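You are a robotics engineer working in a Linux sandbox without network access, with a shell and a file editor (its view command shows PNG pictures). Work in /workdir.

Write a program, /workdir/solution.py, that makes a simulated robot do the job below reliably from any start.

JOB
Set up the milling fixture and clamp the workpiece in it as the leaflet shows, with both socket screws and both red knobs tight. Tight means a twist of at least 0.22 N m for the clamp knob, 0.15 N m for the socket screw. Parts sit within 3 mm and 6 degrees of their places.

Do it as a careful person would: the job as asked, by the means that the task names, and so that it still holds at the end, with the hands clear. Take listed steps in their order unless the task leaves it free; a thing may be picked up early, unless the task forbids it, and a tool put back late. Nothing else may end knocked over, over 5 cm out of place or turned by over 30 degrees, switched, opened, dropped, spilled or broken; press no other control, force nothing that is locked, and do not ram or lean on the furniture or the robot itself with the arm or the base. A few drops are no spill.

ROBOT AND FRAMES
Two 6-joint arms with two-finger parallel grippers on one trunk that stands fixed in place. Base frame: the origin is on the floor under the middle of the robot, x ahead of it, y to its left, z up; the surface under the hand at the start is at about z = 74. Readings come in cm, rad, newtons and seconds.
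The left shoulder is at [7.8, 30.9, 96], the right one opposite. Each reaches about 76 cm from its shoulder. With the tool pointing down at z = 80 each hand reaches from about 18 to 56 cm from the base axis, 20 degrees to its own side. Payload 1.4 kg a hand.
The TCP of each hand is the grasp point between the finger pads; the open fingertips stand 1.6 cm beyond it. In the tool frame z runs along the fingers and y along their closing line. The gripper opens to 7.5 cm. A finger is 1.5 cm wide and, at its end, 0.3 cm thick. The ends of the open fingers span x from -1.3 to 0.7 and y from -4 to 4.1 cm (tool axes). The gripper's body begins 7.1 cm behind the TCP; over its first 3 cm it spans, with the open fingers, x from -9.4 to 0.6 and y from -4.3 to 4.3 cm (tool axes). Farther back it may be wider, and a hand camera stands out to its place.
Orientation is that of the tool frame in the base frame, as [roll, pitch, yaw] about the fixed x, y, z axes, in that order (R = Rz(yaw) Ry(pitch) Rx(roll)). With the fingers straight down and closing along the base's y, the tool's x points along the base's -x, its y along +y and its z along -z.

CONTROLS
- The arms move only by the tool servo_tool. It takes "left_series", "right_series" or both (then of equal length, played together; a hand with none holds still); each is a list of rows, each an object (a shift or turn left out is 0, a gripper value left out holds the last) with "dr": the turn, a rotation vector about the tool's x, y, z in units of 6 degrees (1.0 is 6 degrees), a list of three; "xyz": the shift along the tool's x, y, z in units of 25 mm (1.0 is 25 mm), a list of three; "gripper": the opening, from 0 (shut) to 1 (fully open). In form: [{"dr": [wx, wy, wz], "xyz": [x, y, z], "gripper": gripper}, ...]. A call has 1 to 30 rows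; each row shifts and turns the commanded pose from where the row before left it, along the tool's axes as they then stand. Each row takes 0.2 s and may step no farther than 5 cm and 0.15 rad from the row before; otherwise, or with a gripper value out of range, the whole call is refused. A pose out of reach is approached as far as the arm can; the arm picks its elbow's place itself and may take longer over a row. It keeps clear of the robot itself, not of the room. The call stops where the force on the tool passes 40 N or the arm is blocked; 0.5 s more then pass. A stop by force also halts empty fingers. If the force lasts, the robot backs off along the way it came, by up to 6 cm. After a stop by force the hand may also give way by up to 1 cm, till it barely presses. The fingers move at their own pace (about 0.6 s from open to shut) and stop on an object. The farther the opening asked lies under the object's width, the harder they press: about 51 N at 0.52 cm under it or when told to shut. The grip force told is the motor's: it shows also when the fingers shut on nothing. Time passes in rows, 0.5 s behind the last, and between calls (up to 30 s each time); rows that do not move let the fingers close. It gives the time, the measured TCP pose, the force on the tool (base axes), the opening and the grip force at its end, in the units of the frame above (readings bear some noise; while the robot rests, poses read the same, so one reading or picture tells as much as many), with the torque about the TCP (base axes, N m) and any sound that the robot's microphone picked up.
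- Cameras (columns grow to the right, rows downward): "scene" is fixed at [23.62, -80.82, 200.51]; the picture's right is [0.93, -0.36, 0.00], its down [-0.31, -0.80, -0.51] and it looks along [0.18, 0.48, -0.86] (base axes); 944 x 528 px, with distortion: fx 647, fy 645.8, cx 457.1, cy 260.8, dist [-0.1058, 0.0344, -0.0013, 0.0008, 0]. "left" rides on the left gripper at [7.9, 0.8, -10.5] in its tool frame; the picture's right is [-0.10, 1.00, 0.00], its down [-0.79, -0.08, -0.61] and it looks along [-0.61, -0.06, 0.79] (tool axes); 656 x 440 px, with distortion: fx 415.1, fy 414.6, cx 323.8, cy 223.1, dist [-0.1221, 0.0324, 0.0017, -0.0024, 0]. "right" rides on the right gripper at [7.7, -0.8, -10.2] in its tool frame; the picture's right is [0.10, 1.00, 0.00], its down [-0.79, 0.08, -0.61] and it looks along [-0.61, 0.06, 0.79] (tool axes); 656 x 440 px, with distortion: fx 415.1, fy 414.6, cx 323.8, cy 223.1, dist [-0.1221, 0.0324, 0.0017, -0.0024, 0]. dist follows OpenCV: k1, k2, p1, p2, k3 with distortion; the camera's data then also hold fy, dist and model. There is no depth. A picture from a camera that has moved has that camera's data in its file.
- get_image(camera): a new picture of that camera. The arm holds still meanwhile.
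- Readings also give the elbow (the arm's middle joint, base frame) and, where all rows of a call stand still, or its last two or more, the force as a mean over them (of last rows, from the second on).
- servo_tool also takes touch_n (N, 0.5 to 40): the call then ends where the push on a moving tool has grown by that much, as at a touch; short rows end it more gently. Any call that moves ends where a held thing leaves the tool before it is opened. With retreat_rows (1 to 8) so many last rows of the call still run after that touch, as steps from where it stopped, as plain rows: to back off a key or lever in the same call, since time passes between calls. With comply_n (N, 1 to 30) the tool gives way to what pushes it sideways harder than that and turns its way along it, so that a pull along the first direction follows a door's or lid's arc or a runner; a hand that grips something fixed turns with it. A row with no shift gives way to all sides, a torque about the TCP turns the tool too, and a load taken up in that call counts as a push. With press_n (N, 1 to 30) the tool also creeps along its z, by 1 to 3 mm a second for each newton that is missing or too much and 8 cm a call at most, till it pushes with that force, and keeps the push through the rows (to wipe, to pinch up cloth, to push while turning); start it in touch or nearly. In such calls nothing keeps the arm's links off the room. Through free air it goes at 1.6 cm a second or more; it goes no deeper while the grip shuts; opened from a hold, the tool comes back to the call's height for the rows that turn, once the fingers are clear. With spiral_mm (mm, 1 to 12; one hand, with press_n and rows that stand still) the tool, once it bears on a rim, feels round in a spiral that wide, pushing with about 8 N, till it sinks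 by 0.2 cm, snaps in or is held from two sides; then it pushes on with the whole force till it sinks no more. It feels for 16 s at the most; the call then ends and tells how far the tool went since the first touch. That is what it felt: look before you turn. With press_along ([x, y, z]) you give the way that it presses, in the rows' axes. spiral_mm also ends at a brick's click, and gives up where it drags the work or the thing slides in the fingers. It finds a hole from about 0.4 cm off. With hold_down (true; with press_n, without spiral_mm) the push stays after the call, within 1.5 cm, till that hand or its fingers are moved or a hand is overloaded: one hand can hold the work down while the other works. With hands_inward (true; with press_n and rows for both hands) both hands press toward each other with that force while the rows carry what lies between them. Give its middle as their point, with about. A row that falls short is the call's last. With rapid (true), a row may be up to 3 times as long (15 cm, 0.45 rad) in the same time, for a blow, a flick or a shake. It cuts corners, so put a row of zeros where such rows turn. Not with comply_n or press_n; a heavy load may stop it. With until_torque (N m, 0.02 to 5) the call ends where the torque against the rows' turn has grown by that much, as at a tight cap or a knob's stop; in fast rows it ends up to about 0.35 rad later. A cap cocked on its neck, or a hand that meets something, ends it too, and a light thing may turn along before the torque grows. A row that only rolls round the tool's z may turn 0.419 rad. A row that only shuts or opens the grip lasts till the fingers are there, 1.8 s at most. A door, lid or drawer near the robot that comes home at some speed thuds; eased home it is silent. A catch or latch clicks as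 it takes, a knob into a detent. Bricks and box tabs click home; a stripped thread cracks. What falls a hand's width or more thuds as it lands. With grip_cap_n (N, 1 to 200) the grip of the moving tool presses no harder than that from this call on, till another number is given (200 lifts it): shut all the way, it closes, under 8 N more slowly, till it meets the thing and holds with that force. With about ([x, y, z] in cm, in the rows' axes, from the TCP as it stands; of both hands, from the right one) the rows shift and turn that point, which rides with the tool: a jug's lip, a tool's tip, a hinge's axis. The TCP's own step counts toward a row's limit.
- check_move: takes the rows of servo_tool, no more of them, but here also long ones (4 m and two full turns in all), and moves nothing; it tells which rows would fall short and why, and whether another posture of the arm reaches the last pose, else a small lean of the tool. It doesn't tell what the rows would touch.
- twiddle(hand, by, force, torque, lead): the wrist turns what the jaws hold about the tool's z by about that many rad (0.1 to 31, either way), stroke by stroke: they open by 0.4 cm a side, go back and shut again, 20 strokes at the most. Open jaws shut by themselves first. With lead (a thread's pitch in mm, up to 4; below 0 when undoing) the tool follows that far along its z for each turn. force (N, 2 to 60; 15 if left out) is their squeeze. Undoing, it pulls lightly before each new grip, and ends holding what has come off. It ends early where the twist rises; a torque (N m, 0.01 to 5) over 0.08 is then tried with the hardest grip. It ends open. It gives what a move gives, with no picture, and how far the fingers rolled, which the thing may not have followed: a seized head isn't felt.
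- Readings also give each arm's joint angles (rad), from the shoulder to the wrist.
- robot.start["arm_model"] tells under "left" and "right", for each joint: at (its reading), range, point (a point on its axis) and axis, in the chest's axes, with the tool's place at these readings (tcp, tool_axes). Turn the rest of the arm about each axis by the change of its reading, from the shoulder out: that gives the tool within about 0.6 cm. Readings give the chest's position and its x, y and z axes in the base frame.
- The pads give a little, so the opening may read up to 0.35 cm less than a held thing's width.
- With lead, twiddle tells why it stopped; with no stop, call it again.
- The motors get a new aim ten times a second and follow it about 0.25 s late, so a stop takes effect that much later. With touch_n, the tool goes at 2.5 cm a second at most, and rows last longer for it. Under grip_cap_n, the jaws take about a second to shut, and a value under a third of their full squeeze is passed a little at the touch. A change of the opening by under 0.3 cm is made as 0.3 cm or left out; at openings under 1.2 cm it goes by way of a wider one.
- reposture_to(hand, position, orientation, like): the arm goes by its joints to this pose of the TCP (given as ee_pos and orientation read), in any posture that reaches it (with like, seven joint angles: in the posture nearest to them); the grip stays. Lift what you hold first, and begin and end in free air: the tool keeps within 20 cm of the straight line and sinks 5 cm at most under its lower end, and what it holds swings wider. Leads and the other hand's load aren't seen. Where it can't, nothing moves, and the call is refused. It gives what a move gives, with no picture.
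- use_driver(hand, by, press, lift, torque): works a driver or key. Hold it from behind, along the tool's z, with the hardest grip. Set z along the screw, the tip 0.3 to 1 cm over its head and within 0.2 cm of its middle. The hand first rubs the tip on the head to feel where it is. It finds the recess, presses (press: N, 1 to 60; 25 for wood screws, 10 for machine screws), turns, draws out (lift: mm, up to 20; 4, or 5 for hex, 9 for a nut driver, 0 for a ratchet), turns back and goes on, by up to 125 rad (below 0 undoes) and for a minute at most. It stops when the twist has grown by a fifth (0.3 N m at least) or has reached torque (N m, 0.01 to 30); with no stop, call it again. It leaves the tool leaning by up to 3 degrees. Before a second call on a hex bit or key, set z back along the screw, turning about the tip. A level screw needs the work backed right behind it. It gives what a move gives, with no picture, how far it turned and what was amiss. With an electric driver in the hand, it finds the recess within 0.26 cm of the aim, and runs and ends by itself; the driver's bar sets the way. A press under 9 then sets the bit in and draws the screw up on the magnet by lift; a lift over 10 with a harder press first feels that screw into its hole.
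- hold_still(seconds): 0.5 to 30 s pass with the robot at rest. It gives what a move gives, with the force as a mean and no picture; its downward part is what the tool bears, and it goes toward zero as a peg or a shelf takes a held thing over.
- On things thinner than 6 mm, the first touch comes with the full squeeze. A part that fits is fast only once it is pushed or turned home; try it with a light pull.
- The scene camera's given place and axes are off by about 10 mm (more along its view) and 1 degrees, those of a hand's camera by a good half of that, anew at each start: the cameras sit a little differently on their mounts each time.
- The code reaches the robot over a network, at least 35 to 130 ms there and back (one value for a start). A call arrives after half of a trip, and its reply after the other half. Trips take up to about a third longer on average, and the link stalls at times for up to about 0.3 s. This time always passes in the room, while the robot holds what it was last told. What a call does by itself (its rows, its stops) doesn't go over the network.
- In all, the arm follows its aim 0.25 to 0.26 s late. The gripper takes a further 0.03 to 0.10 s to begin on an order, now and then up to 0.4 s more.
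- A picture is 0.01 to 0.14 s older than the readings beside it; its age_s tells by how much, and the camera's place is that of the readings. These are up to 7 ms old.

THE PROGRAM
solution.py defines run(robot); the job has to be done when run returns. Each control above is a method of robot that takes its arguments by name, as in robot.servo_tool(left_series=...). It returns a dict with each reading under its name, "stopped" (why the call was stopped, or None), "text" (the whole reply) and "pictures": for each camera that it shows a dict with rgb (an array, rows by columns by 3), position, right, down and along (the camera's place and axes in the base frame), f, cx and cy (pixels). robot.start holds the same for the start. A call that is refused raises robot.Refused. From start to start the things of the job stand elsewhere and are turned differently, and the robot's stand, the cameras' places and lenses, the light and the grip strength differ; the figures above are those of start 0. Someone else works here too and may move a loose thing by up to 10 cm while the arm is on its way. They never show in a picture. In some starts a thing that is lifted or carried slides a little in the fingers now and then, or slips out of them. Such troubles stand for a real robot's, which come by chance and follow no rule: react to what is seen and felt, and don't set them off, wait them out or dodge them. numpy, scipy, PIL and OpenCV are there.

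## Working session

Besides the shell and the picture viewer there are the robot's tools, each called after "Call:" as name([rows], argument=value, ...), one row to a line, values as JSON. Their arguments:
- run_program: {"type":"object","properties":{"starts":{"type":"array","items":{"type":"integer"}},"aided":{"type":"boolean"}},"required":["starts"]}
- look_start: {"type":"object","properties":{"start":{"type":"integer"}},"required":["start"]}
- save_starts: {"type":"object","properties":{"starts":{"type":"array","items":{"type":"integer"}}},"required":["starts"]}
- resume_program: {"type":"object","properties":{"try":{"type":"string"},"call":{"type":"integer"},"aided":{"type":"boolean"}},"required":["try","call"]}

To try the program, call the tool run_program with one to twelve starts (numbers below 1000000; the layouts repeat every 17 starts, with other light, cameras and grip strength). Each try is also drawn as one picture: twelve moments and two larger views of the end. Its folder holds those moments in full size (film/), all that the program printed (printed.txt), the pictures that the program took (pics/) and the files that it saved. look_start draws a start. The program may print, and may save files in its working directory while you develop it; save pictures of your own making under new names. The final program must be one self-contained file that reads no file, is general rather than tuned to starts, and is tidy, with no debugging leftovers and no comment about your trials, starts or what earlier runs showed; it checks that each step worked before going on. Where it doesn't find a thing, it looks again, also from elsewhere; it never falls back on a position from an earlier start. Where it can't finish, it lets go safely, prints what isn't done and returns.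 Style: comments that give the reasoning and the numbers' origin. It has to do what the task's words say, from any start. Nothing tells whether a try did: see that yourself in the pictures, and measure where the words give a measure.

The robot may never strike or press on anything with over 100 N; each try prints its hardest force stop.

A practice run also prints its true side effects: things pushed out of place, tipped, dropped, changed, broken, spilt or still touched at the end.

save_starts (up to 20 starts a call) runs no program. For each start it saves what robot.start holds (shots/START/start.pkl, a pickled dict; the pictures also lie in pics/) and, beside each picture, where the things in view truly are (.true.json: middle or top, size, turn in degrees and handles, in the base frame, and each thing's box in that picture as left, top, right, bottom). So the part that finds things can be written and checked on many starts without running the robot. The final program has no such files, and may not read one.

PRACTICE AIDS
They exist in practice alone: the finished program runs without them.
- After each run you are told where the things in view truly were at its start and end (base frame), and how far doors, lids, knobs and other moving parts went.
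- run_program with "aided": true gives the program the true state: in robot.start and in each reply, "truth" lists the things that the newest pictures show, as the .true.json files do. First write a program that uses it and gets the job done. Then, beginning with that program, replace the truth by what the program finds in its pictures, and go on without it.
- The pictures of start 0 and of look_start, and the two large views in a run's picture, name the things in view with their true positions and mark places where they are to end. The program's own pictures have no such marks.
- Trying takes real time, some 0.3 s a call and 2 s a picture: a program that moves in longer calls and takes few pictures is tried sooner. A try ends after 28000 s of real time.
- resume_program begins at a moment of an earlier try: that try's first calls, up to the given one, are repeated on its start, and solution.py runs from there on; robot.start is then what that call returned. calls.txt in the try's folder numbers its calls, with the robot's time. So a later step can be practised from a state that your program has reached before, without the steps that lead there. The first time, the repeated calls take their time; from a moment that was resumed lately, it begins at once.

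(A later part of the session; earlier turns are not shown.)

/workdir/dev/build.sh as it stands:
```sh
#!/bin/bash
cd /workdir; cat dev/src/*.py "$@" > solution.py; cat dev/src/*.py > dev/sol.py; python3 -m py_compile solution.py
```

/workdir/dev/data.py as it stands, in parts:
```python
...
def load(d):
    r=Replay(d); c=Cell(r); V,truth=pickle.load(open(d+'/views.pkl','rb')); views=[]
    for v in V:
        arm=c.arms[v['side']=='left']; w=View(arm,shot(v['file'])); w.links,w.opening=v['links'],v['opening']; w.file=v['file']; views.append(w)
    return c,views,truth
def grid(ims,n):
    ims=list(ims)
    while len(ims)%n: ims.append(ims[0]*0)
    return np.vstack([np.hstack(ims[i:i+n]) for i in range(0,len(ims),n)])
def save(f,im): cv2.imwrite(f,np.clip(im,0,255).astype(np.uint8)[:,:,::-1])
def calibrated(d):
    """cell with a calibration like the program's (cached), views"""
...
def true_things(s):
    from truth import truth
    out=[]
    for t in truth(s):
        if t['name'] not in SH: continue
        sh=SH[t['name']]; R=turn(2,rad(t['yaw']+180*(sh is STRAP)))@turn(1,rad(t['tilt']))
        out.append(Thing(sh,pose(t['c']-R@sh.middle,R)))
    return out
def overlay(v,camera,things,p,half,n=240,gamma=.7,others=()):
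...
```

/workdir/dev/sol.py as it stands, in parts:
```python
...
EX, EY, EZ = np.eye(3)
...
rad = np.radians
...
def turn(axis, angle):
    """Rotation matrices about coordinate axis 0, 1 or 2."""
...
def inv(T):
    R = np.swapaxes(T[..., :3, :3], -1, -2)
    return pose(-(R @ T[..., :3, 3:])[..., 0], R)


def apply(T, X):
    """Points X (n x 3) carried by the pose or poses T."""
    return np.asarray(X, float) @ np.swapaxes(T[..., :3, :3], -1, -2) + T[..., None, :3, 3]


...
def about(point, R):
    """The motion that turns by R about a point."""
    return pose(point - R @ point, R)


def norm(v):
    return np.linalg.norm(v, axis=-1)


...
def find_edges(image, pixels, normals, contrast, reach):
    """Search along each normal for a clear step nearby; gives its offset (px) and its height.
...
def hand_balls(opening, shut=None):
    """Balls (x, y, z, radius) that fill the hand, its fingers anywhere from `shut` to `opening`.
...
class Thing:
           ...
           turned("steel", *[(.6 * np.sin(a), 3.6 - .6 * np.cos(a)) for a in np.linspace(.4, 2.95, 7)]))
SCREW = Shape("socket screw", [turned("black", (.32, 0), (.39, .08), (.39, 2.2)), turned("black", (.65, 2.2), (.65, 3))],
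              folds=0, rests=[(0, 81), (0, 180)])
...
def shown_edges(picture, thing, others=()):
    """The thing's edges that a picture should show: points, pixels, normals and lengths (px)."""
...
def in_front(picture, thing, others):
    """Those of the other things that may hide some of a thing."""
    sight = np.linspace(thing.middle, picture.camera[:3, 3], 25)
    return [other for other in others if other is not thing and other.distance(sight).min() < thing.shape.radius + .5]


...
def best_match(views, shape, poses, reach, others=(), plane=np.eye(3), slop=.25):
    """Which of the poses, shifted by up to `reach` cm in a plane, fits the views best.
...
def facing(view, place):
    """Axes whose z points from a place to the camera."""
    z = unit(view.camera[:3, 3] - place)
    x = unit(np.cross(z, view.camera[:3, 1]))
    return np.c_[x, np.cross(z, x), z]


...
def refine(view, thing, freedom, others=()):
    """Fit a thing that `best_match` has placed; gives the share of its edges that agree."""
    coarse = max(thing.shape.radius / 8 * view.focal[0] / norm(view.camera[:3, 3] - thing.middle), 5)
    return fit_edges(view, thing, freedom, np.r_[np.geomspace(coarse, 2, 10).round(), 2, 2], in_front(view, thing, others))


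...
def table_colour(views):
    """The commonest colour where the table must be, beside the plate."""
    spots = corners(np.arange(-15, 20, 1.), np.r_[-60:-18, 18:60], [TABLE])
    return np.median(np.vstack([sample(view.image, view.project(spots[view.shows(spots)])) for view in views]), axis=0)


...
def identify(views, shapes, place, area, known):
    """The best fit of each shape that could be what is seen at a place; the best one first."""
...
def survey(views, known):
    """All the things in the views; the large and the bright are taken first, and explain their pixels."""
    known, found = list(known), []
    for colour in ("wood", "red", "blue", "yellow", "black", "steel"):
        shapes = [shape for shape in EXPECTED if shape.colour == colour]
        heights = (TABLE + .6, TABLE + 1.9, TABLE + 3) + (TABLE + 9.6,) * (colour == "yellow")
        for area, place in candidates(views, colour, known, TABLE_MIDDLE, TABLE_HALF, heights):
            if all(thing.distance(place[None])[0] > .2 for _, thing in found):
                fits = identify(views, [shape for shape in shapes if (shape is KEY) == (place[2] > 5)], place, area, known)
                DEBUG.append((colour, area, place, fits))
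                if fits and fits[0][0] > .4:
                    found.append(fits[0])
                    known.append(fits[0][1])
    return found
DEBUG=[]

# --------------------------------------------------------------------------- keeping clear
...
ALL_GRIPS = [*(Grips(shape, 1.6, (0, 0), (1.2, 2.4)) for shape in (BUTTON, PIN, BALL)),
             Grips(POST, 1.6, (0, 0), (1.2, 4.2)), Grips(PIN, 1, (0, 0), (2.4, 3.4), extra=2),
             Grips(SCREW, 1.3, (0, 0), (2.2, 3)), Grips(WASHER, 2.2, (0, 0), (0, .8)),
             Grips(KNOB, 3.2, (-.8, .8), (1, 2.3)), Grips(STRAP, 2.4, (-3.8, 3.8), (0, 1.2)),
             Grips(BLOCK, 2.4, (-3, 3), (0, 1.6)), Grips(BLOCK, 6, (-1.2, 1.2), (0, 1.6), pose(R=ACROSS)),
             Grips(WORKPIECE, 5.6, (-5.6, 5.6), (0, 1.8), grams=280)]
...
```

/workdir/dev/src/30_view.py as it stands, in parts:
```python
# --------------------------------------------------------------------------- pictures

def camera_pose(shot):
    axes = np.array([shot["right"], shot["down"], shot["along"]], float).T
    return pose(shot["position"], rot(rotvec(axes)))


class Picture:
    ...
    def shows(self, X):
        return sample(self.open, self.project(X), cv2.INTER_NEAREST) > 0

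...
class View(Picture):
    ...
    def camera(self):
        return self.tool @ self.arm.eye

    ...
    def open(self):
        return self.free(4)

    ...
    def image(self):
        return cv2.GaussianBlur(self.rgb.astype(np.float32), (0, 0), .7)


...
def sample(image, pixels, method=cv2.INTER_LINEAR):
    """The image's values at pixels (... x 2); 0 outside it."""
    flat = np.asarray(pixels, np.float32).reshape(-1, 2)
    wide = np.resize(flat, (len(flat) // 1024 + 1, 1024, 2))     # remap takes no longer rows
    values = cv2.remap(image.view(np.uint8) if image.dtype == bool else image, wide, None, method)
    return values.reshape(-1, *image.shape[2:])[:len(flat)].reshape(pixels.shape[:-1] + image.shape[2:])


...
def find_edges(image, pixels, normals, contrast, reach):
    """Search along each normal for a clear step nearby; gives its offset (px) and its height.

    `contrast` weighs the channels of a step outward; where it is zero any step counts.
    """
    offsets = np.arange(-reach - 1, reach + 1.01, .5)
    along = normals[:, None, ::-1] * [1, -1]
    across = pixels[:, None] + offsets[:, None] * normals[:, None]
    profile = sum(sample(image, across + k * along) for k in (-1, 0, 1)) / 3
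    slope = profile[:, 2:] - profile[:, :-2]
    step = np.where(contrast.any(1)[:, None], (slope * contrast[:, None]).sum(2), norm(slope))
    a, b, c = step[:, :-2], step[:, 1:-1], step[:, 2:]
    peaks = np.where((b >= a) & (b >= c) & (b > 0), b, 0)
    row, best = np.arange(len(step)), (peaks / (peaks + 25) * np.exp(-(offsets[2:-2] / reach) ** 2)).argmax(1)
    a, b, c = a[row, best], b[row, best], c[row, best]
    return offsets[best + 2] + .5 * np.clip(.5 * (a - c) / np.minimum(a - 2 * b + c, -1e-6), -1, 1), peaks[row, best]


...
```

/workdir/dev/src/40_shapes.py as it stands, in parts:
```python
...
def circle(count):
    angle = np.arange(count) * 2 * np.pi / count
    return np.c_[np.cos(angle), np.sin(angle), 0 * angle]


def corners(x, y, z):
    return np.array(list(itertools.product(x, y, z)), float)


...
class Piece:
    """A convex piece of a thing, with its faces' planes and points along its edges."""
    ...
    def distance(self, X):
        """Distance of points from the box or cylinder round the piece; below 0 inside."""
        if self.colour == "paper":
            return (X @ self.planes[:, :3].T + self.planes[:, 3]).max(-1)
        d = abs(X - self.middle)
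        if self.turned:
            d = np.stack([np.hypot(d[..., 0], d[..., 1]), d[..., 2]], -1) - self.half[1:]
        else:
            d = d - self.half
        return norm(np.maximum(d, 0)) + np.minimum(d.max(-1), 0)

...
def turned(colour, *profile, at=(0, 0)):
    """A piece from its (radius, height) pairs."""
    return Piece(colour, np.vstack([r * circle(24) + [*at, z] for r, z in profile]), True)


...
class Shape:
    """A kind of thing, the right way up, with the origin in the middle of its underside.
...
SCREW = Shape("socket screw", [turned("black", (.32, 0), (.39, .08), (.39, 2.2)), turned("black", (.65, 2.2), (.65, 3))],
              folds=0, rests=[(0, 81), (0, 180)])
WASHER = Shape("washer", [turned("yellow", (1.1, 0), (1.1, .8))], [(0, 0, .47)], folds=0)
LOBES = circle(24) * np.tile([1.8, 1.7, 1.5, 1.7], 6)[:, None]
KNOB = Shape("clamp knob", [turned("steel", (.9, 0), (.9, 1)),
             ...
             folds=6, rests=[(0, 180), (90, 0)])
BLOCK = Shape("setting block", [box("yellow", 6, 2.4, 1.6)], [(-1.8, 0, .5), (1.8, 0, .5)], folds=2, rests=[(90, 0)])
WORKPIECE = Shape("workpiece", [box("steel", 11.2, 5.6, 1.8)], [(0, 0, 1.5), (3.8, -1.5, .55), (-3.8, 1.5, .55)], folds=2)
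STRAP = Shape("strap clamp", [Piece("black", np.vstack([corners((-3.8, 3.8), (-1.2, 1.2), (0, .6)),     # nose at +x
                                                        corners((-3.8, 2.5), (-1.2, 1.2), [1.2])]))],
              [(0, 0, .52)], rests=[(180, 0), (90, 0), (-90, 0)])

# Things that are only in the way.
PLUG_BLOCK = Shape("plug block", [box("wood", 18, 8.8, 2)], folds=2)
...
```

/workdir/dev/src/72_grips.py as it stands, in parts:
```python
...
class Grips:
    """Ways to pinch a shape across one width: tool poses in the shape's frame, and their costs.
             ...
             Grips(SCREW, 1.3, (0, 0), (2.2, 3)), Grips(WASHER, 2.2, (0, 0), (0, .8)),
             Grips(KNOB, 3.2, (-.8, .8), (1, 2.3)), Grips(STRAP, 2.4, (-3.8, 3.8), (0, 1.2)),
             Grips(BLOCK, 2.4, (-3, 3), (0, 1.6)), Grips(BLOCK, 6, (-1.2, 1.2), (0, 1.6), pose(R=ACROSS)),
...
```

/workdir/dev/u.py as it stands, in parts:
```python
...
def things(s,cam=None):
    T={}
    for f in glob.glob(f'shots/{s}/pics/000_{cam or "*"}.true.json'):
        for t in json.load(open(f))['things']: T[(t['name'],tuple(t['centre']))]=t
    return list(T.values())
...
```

View /workdir/v/a.png

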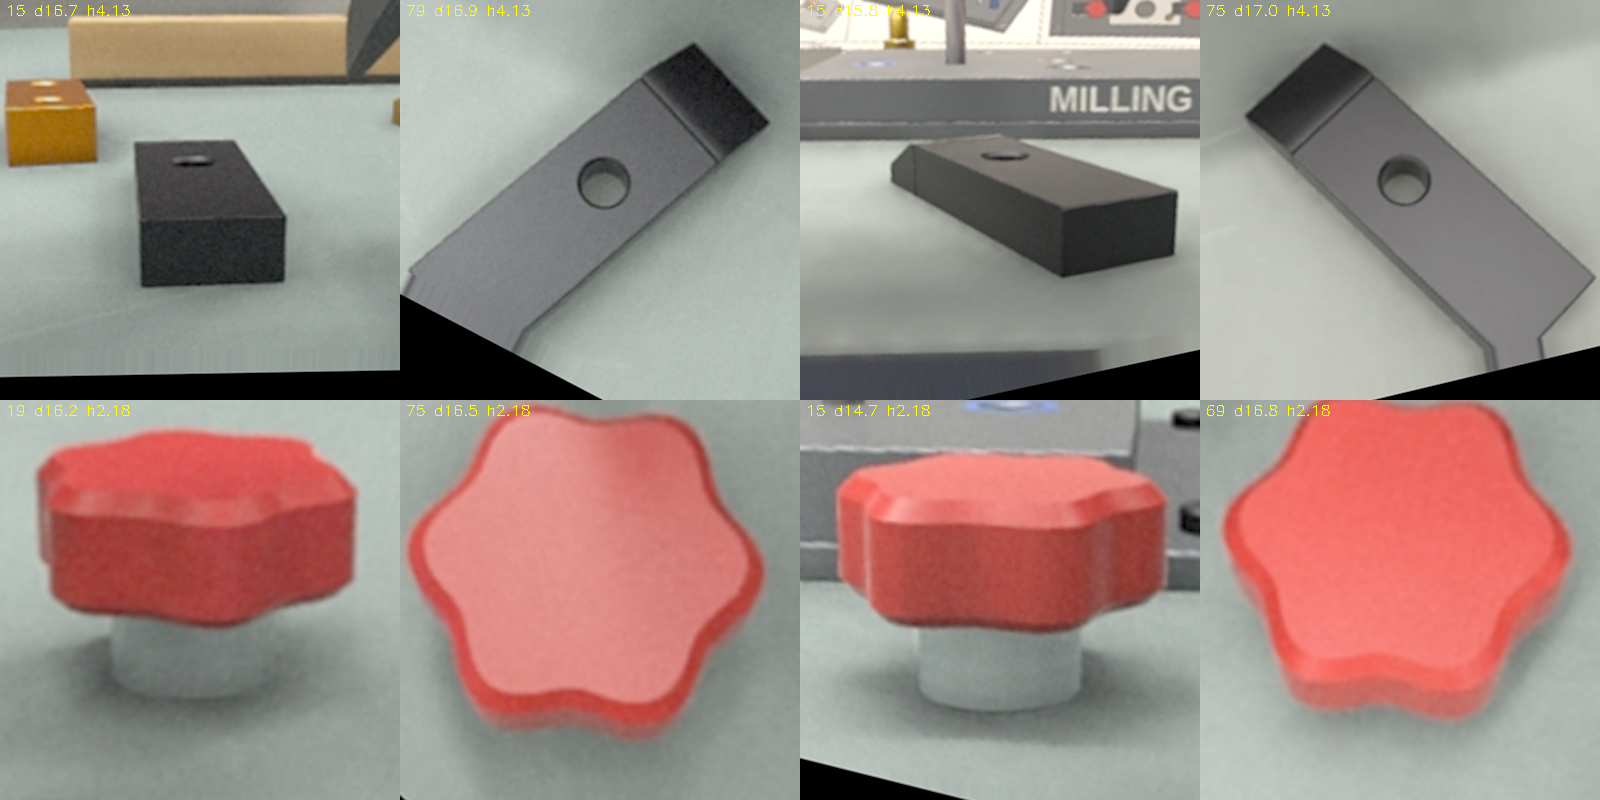

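```bash
cd /workdir && python3 - <<'E'
s=open('dev/src/40_shapes.py').read()
a=s.index("LOBES = circle(24)"); b=s.index("BLOCK = Shape(")
s=s[:a]+'''LOBES = circle(48) * (1.65 + .15 * np.cos(np.arange(48) * np.pi / 4))[:, None]
KNOB = Shape("clamp knob", [turned("steel", (.9, 0), (.9, 1)),
                            Piece("red", np.vstack([size * LOBES + z * EZ for size, z in
                                                    ((.9, 1), (1, 1.2), (1, 2.2), (.9, 2.4))]), True)],
             folds=6, rests=[(0, 180), (90, 0)])
# A convex piece spans the hollows between the lobes; no edge is to be seen there.
KNOB.edges = KNOB.edges[(np.cos(6 * np.arctan2(*KNOB.edges[:, 1::-1].T)) > -.1) | (norm(KNOB.edges[:, :2]) < 1)]
'''+s[b:]
a=s.index("STRAP = Shape("); b=s.index("# Things that are only")
s=s[:a]+'''STRAP = Shape("strap clamp", [Piece("black", np.vstack([corners((-4.2, 3.4), (-1.2, 1.2), (0, .6)),     # nose at +x
                                                        corners((-4.2, 2.2), (-1.2, 1.2), [1.2])]))],
              [(0, 0, .52)], rests=[(180, 0), (90, 0), (-90, 0)])

'''+s[b:]
s=s.replace("""            d = np.stack([np.hypot(d[..., 0], d[..., 1]), d[..., 2]], -1) - self.half[1:]""","""            d = np.stack([np.hypot(d[..., 0], d[..., 1]), d[..., 2]], -1) - self.half[::2]""")
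open('dev/src/40_shapes.py','w').write(s)
s=open('dev/src/72_grips.py').read()
s=s.replace("Grips(KNOB, 3.2, (-.8, .8), (1, 2.3)), Grips(STRAP, 2.4, (-3.8, 3.8), (0, 1.2))","Grips(KNOB, 3.2, (-.8, .8), (1.2, 2.2)), Grips(STRAP, 2.4, (-4.2, 3), (0, 1.2))")
open('dev/src/72_grips.py','w').write(s)
s=open('dev/src/30_view.py').read()
s=s.replace("""        return cv2.GaussianBlur(self.rgb.astype(np.float32), (0, 0), .7)
""","""        return cv2.GaussianBlur(self.rgb.astype(np.float32) ** GAMMA, (0, 0), .7) ** (1 / GAMMA)
""")
s=s.replace("""    profile = sum(sample(image, across + k * along) for k in (-1, 0, 1)) / 3
""","""    profile = sum(sample(image, across + k * along) ** GAMMA for k in (-1, 0, 1)) / 3
    # Only in linear light does a blurred edge stay in its place; the scale is kept as in the picture.
    profile /= GAMMA * (profile.mean(1, keepdims=True) + 500) ** (1 - 1 / GAMMA)
""")
s=s.replace("""# --------------------------------------------------------------------------- pictures

""","""# --------------------------------------------------------------------------- pictures

GAMMA = 2.2


""")
open('dev/src/30_view.py','w').write(s)
E
dev/build.sh; cat > dev/t8.py <<'E'
from data import *
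import collections
c,views=calibrated('runs/014_start9')
for arm in c.arms: arm.table=table_colour([v for v in views if v.arm is arm][:14])
ims=[]; things=true_things(9); res=collections.defaultdict(list); done=collections.Counter()
for t in things[:17]:
    p=t.middle; oth=[o for o in things if o is not t]+[c.plate]
    if t.shape is SCREW:
        t=identify(views,[SCREW],p,4,[c.plate])[0][1]; p=t.middle
    for v in views:
        d=v.camera[:3,3]-p
        if not(norm(d)<20 and v.shows(p+t.shape.radius*.7*circle(8)).mean()>.8 and apply(inv(v.camera),[p])[0,2]>0): continue
        F=facing(v,p); x,u=best_match([v],t.shape,[about(p,turn(2,rad(a)))@t.T for a in ((0,) if t.shape not in(KNOB,SCREW) else range(-30,30,4))],.8,oth,F,0)
        fr=np.zeros((6,4)); fr[:3,:2]=F[:,:2]*.5; fr[5,2]=.05; fr[:3,3]=F[:,2]*.5
        sh=refine(v,u,fr,oth)
        if x<.25: continue
        res[t.shape.name].append(((u.middle-p)@F[:,2],sh,x))
        if done[t.shape]<4 and t.shape in (KNOB,STRAP): ims.append(overlay(v,v.camera,[u],u.middle,t.shape.radius+.2,380,others=oth)); done[t.shape]+=1
for k in res: r=np.array(res[k]); print(k,len(r),'nearer',np.median(r[:,0]).round(2),r[:,0].std().round(2),'share',np.median(r[:,1]).round(2),r[:,1].min().round(2),'match',np.median(r[:,2]).round(2))
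save('v/a.png',grid(ims,4))
E
python3 dev/t8.py
```

```text
rest button 8 nearer -0.13 0.22 share 0.76 0.69 match 0.68
shoulder pin 6 nearer 0.05 0.08 share 0.73 0.67 match 0.58
heel post 11 nearer -0.11 0.18 share 0.82 0.67 match 0.65
tooling ball 4 nearer 0.16 0.48 share 0.62 0.6 match 0.35
workpiece 2 nearer -0.33 0.07 share 0.59 0.55 match 0.35
strap clamp 9 nearer -0.13 0.18 share 0.79 0.65 match 0.69
washer 6 nearer -0.26 0.12 share 0.74 0.57 match 0.69
setting block 3 nearer 0.02 0.03 share 0.89 0.87 match 0.75
clamp knob 8 nearer -0.05 0.21 share 0.73 0.7 match 0.69
socket screw 5 nearer 0.54 0.2 share 0.48 0.25 match 0.73
```

View /workdir/v/a.png

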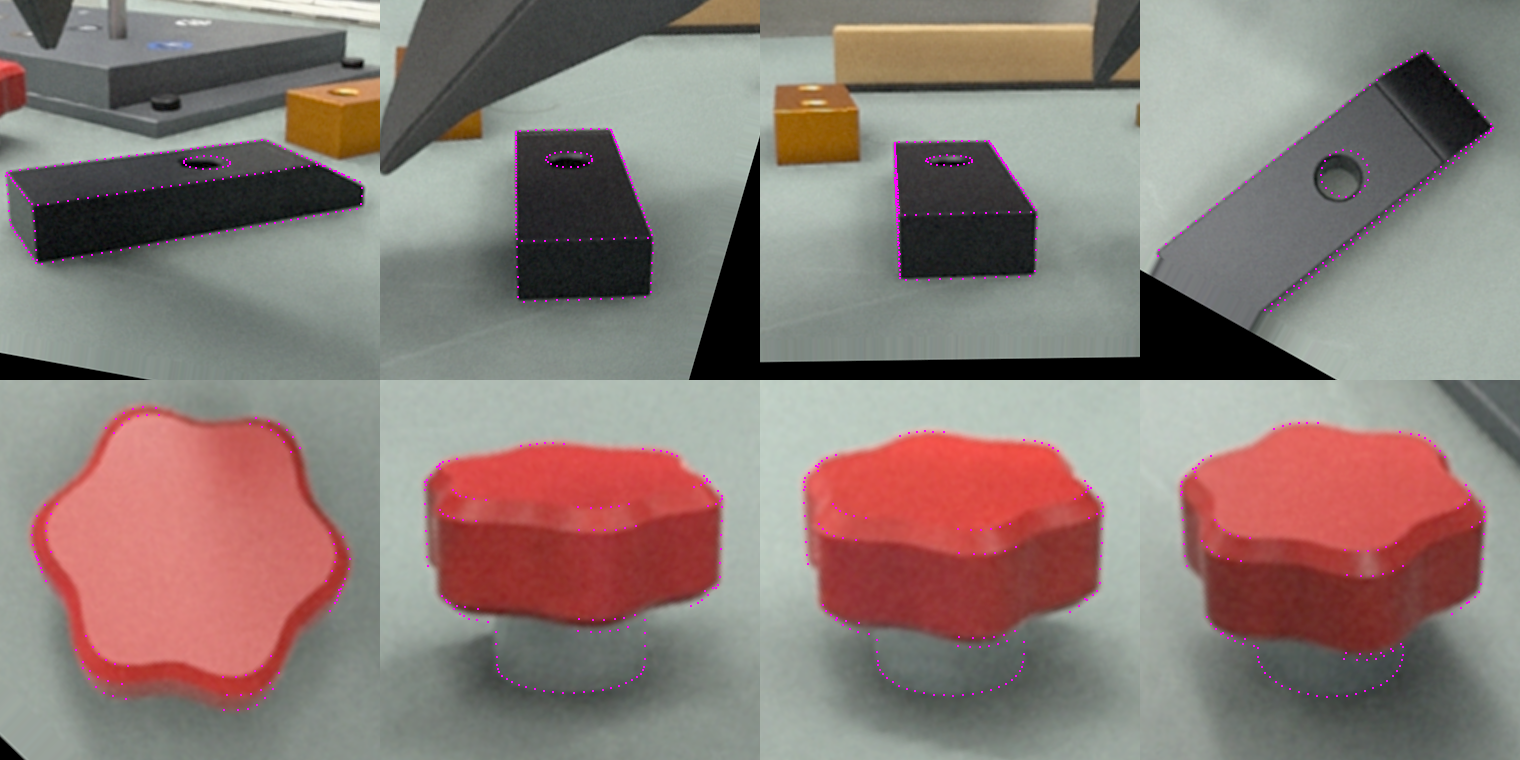

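```bash
cd /workdir && cat > dev/t9.py <<'E'
from data import *
c,views=calibrated('runs/014_start9')
for arm in c.arms: arm.table=table_colour([v for v in views if v.arm is arm][:14])
things=true_things(9)
def cases(shape):
    out=[]
    for t in things[:17]:
        if t.shape is not shape: continue
        p=t.middle; oth=[o for o in things if o is not t]+[c.plate]
        if t.shape is SCREW: t=identify(views,[SCREW],p,4,[c.plate])[0][1]; p=t.middle
        for v in views:
            d=v.camera[:3,3]-p
            if not(norm(d)<22 and v.shows(p+t.shape.radius*.8*circle(8)).mean()>.9 and apply(inv(v.camera),[p])[0,2]>0): continue
            F=facing(v,p); x,u=best_match([v],t.shape,[about(p,turn(2,rad(a)))@t.T for a in ((0,) if t.shape not in(KNOB,SCREW) else range(-30,30,4))],.8,oth,F,0)
            if x>.4: out.append((v,u,oth,F,p))
    return out
def score(C,shape):
    r=[]
    for v,u,oth,F,p in C:
        w=Thing(shape,u.T.copy()); fr=np.diag([.5,.5,.5,.01,.01,.05])
        refine(v,w,fr,oth); X,at,n,L=shown_edges(v,w,in_front(v,w,oth)); off,h=find_edges(v.image,at,n,np.zeros((len(X),3)),2)
        r.append(((L*(h>7)*np.exp(-(off/.6)**2)).sum()/L.sum(),(w.middle-p)@F[:,2]))
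    return np.mean(r,0).round(3)
C=cases(STRAP)
for hx in (-.2,-.15,-.1,-.05,0,.05):
  print('strap',hx,[score(C,Shape('s',STRAP.pieces,[(hx,0,r)]))[0] for r in (.46,.49,.52,.55)])
for b,z in ((2.2,.6),(2.1,.6),(2.2,.5),(2.2,.4),(2.2,.7)):
  print(b,z,score(C,Shape('s',[Piece("black", np.vstack([corners((-4.2, 3.4), (-1.2, 1.2), (0, z)),corners((-4.2, b), (-1.2, 1.2), [1.2])]))])))
C=cases(KNOB)
def knob(lo,c1,s1,c2,s2,amp=.15):
    LO=circle(48) * (1.8-amp + amp * np.cos(np.arange(48) * np.pi / 4))[:, None]
    K=Shape("k", [turned("steel", (.9, 0), (.9, lo)),Piece("red", np.vstack([size * LO + z * EZ for size, z in((s1, lo), (1, lo+c1), (1, 2.4-c2), (s2, 2.4))]), True)],folds=6)
    K.edges = K.edges[(np.cos(6 * np.arctan2(*K.edges[:, 1::-1].T)) > -.1) | (norm(K.edges[:, :2]) < 1)]; return K
for a in [(1,.2,.9,.2,.9),(1.1,.1,.9,.2,.9),(1.1,.15,.9,.2,.9),(1.1,.1,.94,.2,.9),(1.15,.1,.94,.2,.9),(1.2,.1,.94,.2,.9),(1.1,.1,.94,.25,.9),(1.1,.1,.94,.15,.9),(1.1,.1,.94,.2,.92),(1.1,.1,.94,.2,.9,.18),(1.1,.1,.94,.2,.9,.13)]: print(a,score(C,knob(*a)))
C=cases(SCREW); ims=[]
for a in [(.39,2.2,.65),(.36,2.2,.65),(.42,2.2,.65),(.39,2.1,.65),(.39,2.3,.65),(.39,2.2,.68)]:
    print(a,score(C,Shape("x", [turned("black", (a[0]-.07, 0), (a[0], .08), (a[0], a[1])), turned("black", (a[2], a[1]), (a[2], 3))],folds=0)))
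for v,u,oth,F,p in C[:4]:
    refine(v,u,np.diag([.5,.5,.5,.01,.01,.05]),oth); ims.append(overlay(v,v.camera,[u],u.middle,1.9,380,.5,others=oth))
save('v/a.png',grid(ims,4))
E
python3 dev/t9.py
```

```text
strap -0.2 [np.float64(0.694), np.float64(0.695), np.float64(0.702), np.float64(0.707)]
strap -0.15 [np.float64(0.694), np.float64(0.698), np.float64(0.71), np.float64(0.714)]
strap -0.1 [np.float64(0.697), np.float64(0.707), np.float64(0.709), np.float64(0.703)]
strap -0.05 [np.float64(0.704), np.float64(0.699), np.float64(0.696), np.float64(0.693)]
strap 0 [np.float64(0.702), np.float64(0.693), np.float64(0.687), np.float64(0.682)]
strap 0.05 [np.float64(0.695), np.float64(0.688), np.float64(0.681), np.float64(0.678)]
2.2 0.6 [0.74 0.02]
2.1 0.6 [0.73 0.03]
2.2 0.5 [0.73 0.07]
2.2 0.4 [0.71 0.07]
2.2 0.7 [ 0.73 -0.01]
(1, 0.2, 0.9, 0.2, 0.9) [0.6  0.01]
(1.1, 0.1, 0.9, 0.2, 0.9) [0.61 0.09]
(1.1, 0.15, 0.9, 0.2, 0.9) [0.65 0.16]
(1.1, 0.1, 0.94, 0.2, 0.9) [0.64 0.05]
(1.15, 0.1, 0.94, 0.2, 0.9) [0.63 0.14]
(1.2, 0.1, 0.94, 0.2, 0.9) [0.55 0.15]
(1.1, 0.1, 0.94, 0.25, 0.9) [0.6  0.07]
(1.1, 0.1, 0.94, 0.15, 0.9) [ 0.54 -0.  ]
(1.1, 0.1, 0.94, 0.2, 0.92) [0.55 0.02]
(1.1, 0.1, 0.94, 0.2, 0.9, 0.18) [0.63 0.09]
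(1.1, 0.1, 0.94, 0.2, 0.9, 0.13) [0.64 0.02]
(0.39, 2.2, 0.65) [0.42 0.47]
(0.36, 2.2, 0.65) [0.37 0.53]
(0.42, 2.2, 0.65) [0.38 0.36]
(0.39, 2.1, 0.65) [0.39 0.4 ]
(0.39, 2.3, 0.65) [0.38 0.42]
(0.39, 2.2, 0.68) [0.36 0.46]
```

View /workdir/v/a.png

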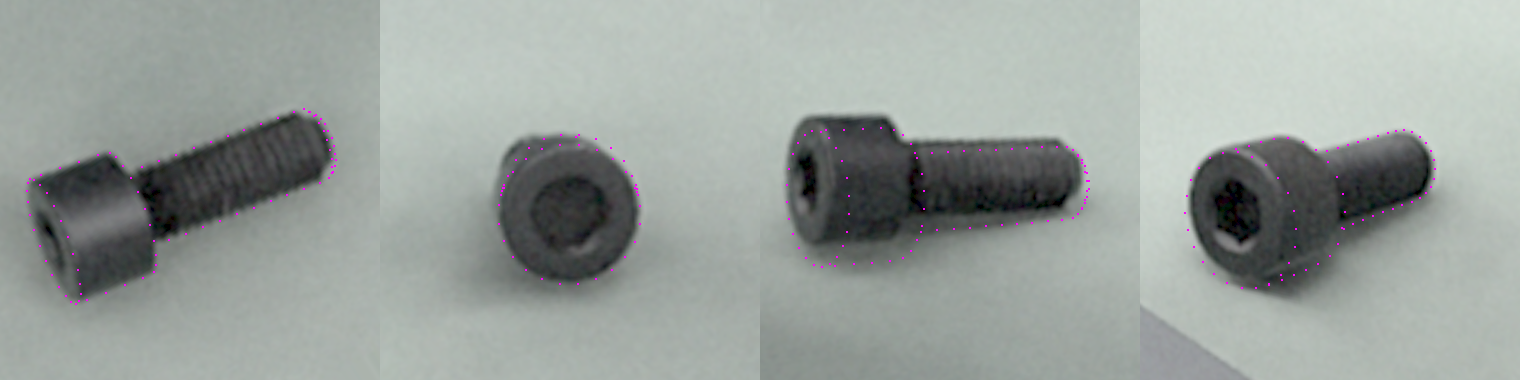

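```bash
cd /workdir && python3 - <<'E'
s=open('dev/src/40_shapes.py').read()
s=s.replace("corners((-4.2, 3.4)","corners((-4.1, 3.5)").replace("corners((-4.2, 2.2)","corners((-4.1, 2.3)").replace("[(0, 0, .52)], rests","[(0, 0, .53)], rests")
s=s.replace('turned("steel", (.9, 0), (.9, 1))','turned("steel", (.9, 0), (.9, 1.1))').replace("((.9, 1), (1, 1.2), (1, 2.2), (.9, 2.4))","((.92, 1.1), (1, 1.23), (1, 2.2), (.9, 2.4))")
s=s.replace('''SCREW = Shape("socket screw", [turned("black", (.32, 0), (.39, .08), (.39, 2.2)), turned("black", (.65, 2.2), (.65, 3))],''','''SCREW = Shape("socket screw", [turned("black", (.27, 0), (.39, .12), (.39, 2.2)), turned("black", (.65, 2.2), (.65, 3))],''')
open('dev/src/40_shapes.py','w').write(s)
s=open('dev/src/72_grips.py').read()
s=s.replace("(-4.2, 3)","(-4.1, 3.1)")
open('dev/src/72_grips.py','w').write(s)
s=open('dev/src/60_find.py').read()
s=s.replace("                DEBUG.append((colour, area, place, fits))\n","").replace("DEBUG=[]\n","\n")
open('dev/src/60_find.py','w').write(s)
E
dev/build.sh; cat dev/t2.py; cat dev/t3.py; python3 - <<'E'
import sys; sys.path.insert(0,'dev')
from sol import *
for g in ALL_GRIPS: print(g.shape.name,len(g.poses),g.costs.min().round(2),np.median(g.costs).round(2))
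print(len(hand_balls(3,1.6)),len(hand_balls(3)))
E
head -5 runs/014_start9/calls.txt; tail -2 runs/014_start9/calls.txt;  python3 -c "
import pickle; print(len(pickle.load(open('runs/014_start9/log.pkl','rb'))[1]))"
```

```text
from data import *
import time
def overview(d):
    c,views=calibrated(d); out=[]
    for arm in c.arms:
        own=[v for v in views if v.arm is arm][:14]
        if len(c.calibration.sights[arm.side])<2: continue
        arm.table=table_colour(own); out+=own
    return c,out
if __name__=='__main__':
  for a in sys.argv[1:]:
    d=glob.glob(f'runs/{a}')[0]; s=int(d.split('start')[1]); c,views=overview(d); t0=time.time()
    L=find_leaflet(views); print(d,'leaflet',L.T[:3,3],np.degrees(np.arctan2(L.T[1,0],L.T[0,0])),time.time()-t0)
    sol.DEBUG.clear(); found=survey(views,[c.plate,L]); print('time',time.time()-t0)
    T=true_things(s)
    for colour,area,place,fits in sol.DEBUG:
        m=fits[0][1].middle if fits else place
        t=min(T,key=lambda t:norm(t.middle-m)); near=norm(t.middle-m)<2
        if fits and (fits[0][0]>.25) or near: print(f'{colour:6} {area:5.1f}',place,[(f.shape.name[-6:],round(float(x),2),int(np.degrees(np.arccos(f.T[2,2])))) for x,f in fits],*((t.shape.name,m-t.middle) if near else ()))
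    print('n',len(sol.DEBUG),'missing',[(t.shape.name,t.middle) for t in T if not any(f.shape is t.shape and norm(f.middle-t.middle)<1.5 for _,f in found)])
from t2 import *
for a in sys.argv[1:]:
    d=glob.glob(f'runs/{a}')[0]; s=int(d.split('start')[1]); c,views=overview(d); t0=time.time()
    L=find_leaflet(views); sol.DEBUG.clear(); found=survey(views,[c.plate,L]); T=true_things(s)
    ok=[];bad=[];err=[]
    for colour,area,place,fits in sol.DEBUG:
        if not fits: continue
        x,f=fits[0]; t=min(T,key=lambda t:norm(t.middle-f.middle))
        if t.shape is f.shape and norm(t.middle-f.middle)<1.6:
            tilt=np.degrees(np.arccos([f.T[2,2],t.T[2,2]])); err.append(f.middle-t.middle)
            if x<.55 or len(fits)>1 and x-fits[1][0]<.1 or abs(tilt[0]-tilt[1])>5 or abs(err[-1][2])>.3: ok.append(f"{f.shape.name[-6:]} {x:.2f}/{fits[1][0] if len(fits)>1 else 0:.2f} t{tilt[0]:.0f}/{tilt[1]:.0f} dz{err[-1][2]:.1f}")
        elif x>.33: bad.append(f"{f.shape.name[-6:]} {x:.2f} {f.middle.round(0)}"+(f' near {t.shape.name[-6:]}' if t.distance(f.middle[None])[0]<1.5 else ''))
    seen=lambda t:sum(v.shows(t.middle[None])[0] for v in views)
    print(a,len(views),f'{time.time()-t0:.0f}s leaflet',L.T[:2,3],'err',np.mean(err,0),np.std(err,0),'\n  weak',ok,'\n  other',bad,'\n  missing',[(t.shape.name[-6:],seen(t)) for t in T if seen(t) and not any(f.shape is t.shape and norm(f.middle-t.middle)<1.6 for _,f in found)],flush=True)
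rest button 1772 1.18 1.6
shoulder pin 1772 1.18 1.6
tooling ball 1772 1.18 1.6
heel post 1642 0.51 1.4
shoulder pin 1778 3.38 3.69
socket screw 1782 1.67 1.81
washer 682 1.67 1.81
clamp knob 1080 0.77 0.96
strap clamp 4140 0.45 0.74
setting block 1242 0.46 0.68
setting block 414 0.57 0.75
workpiece 2898 0.46 1.2
289 163
1 0.8 s servo_tool
2 4.2 s servo_tool
3 5.0 s reposture_to
4 5.8 s servo_tool
5 10.0 s servo_tool
341 596.2 s hold_still
342 596.2 s get_image
342
```

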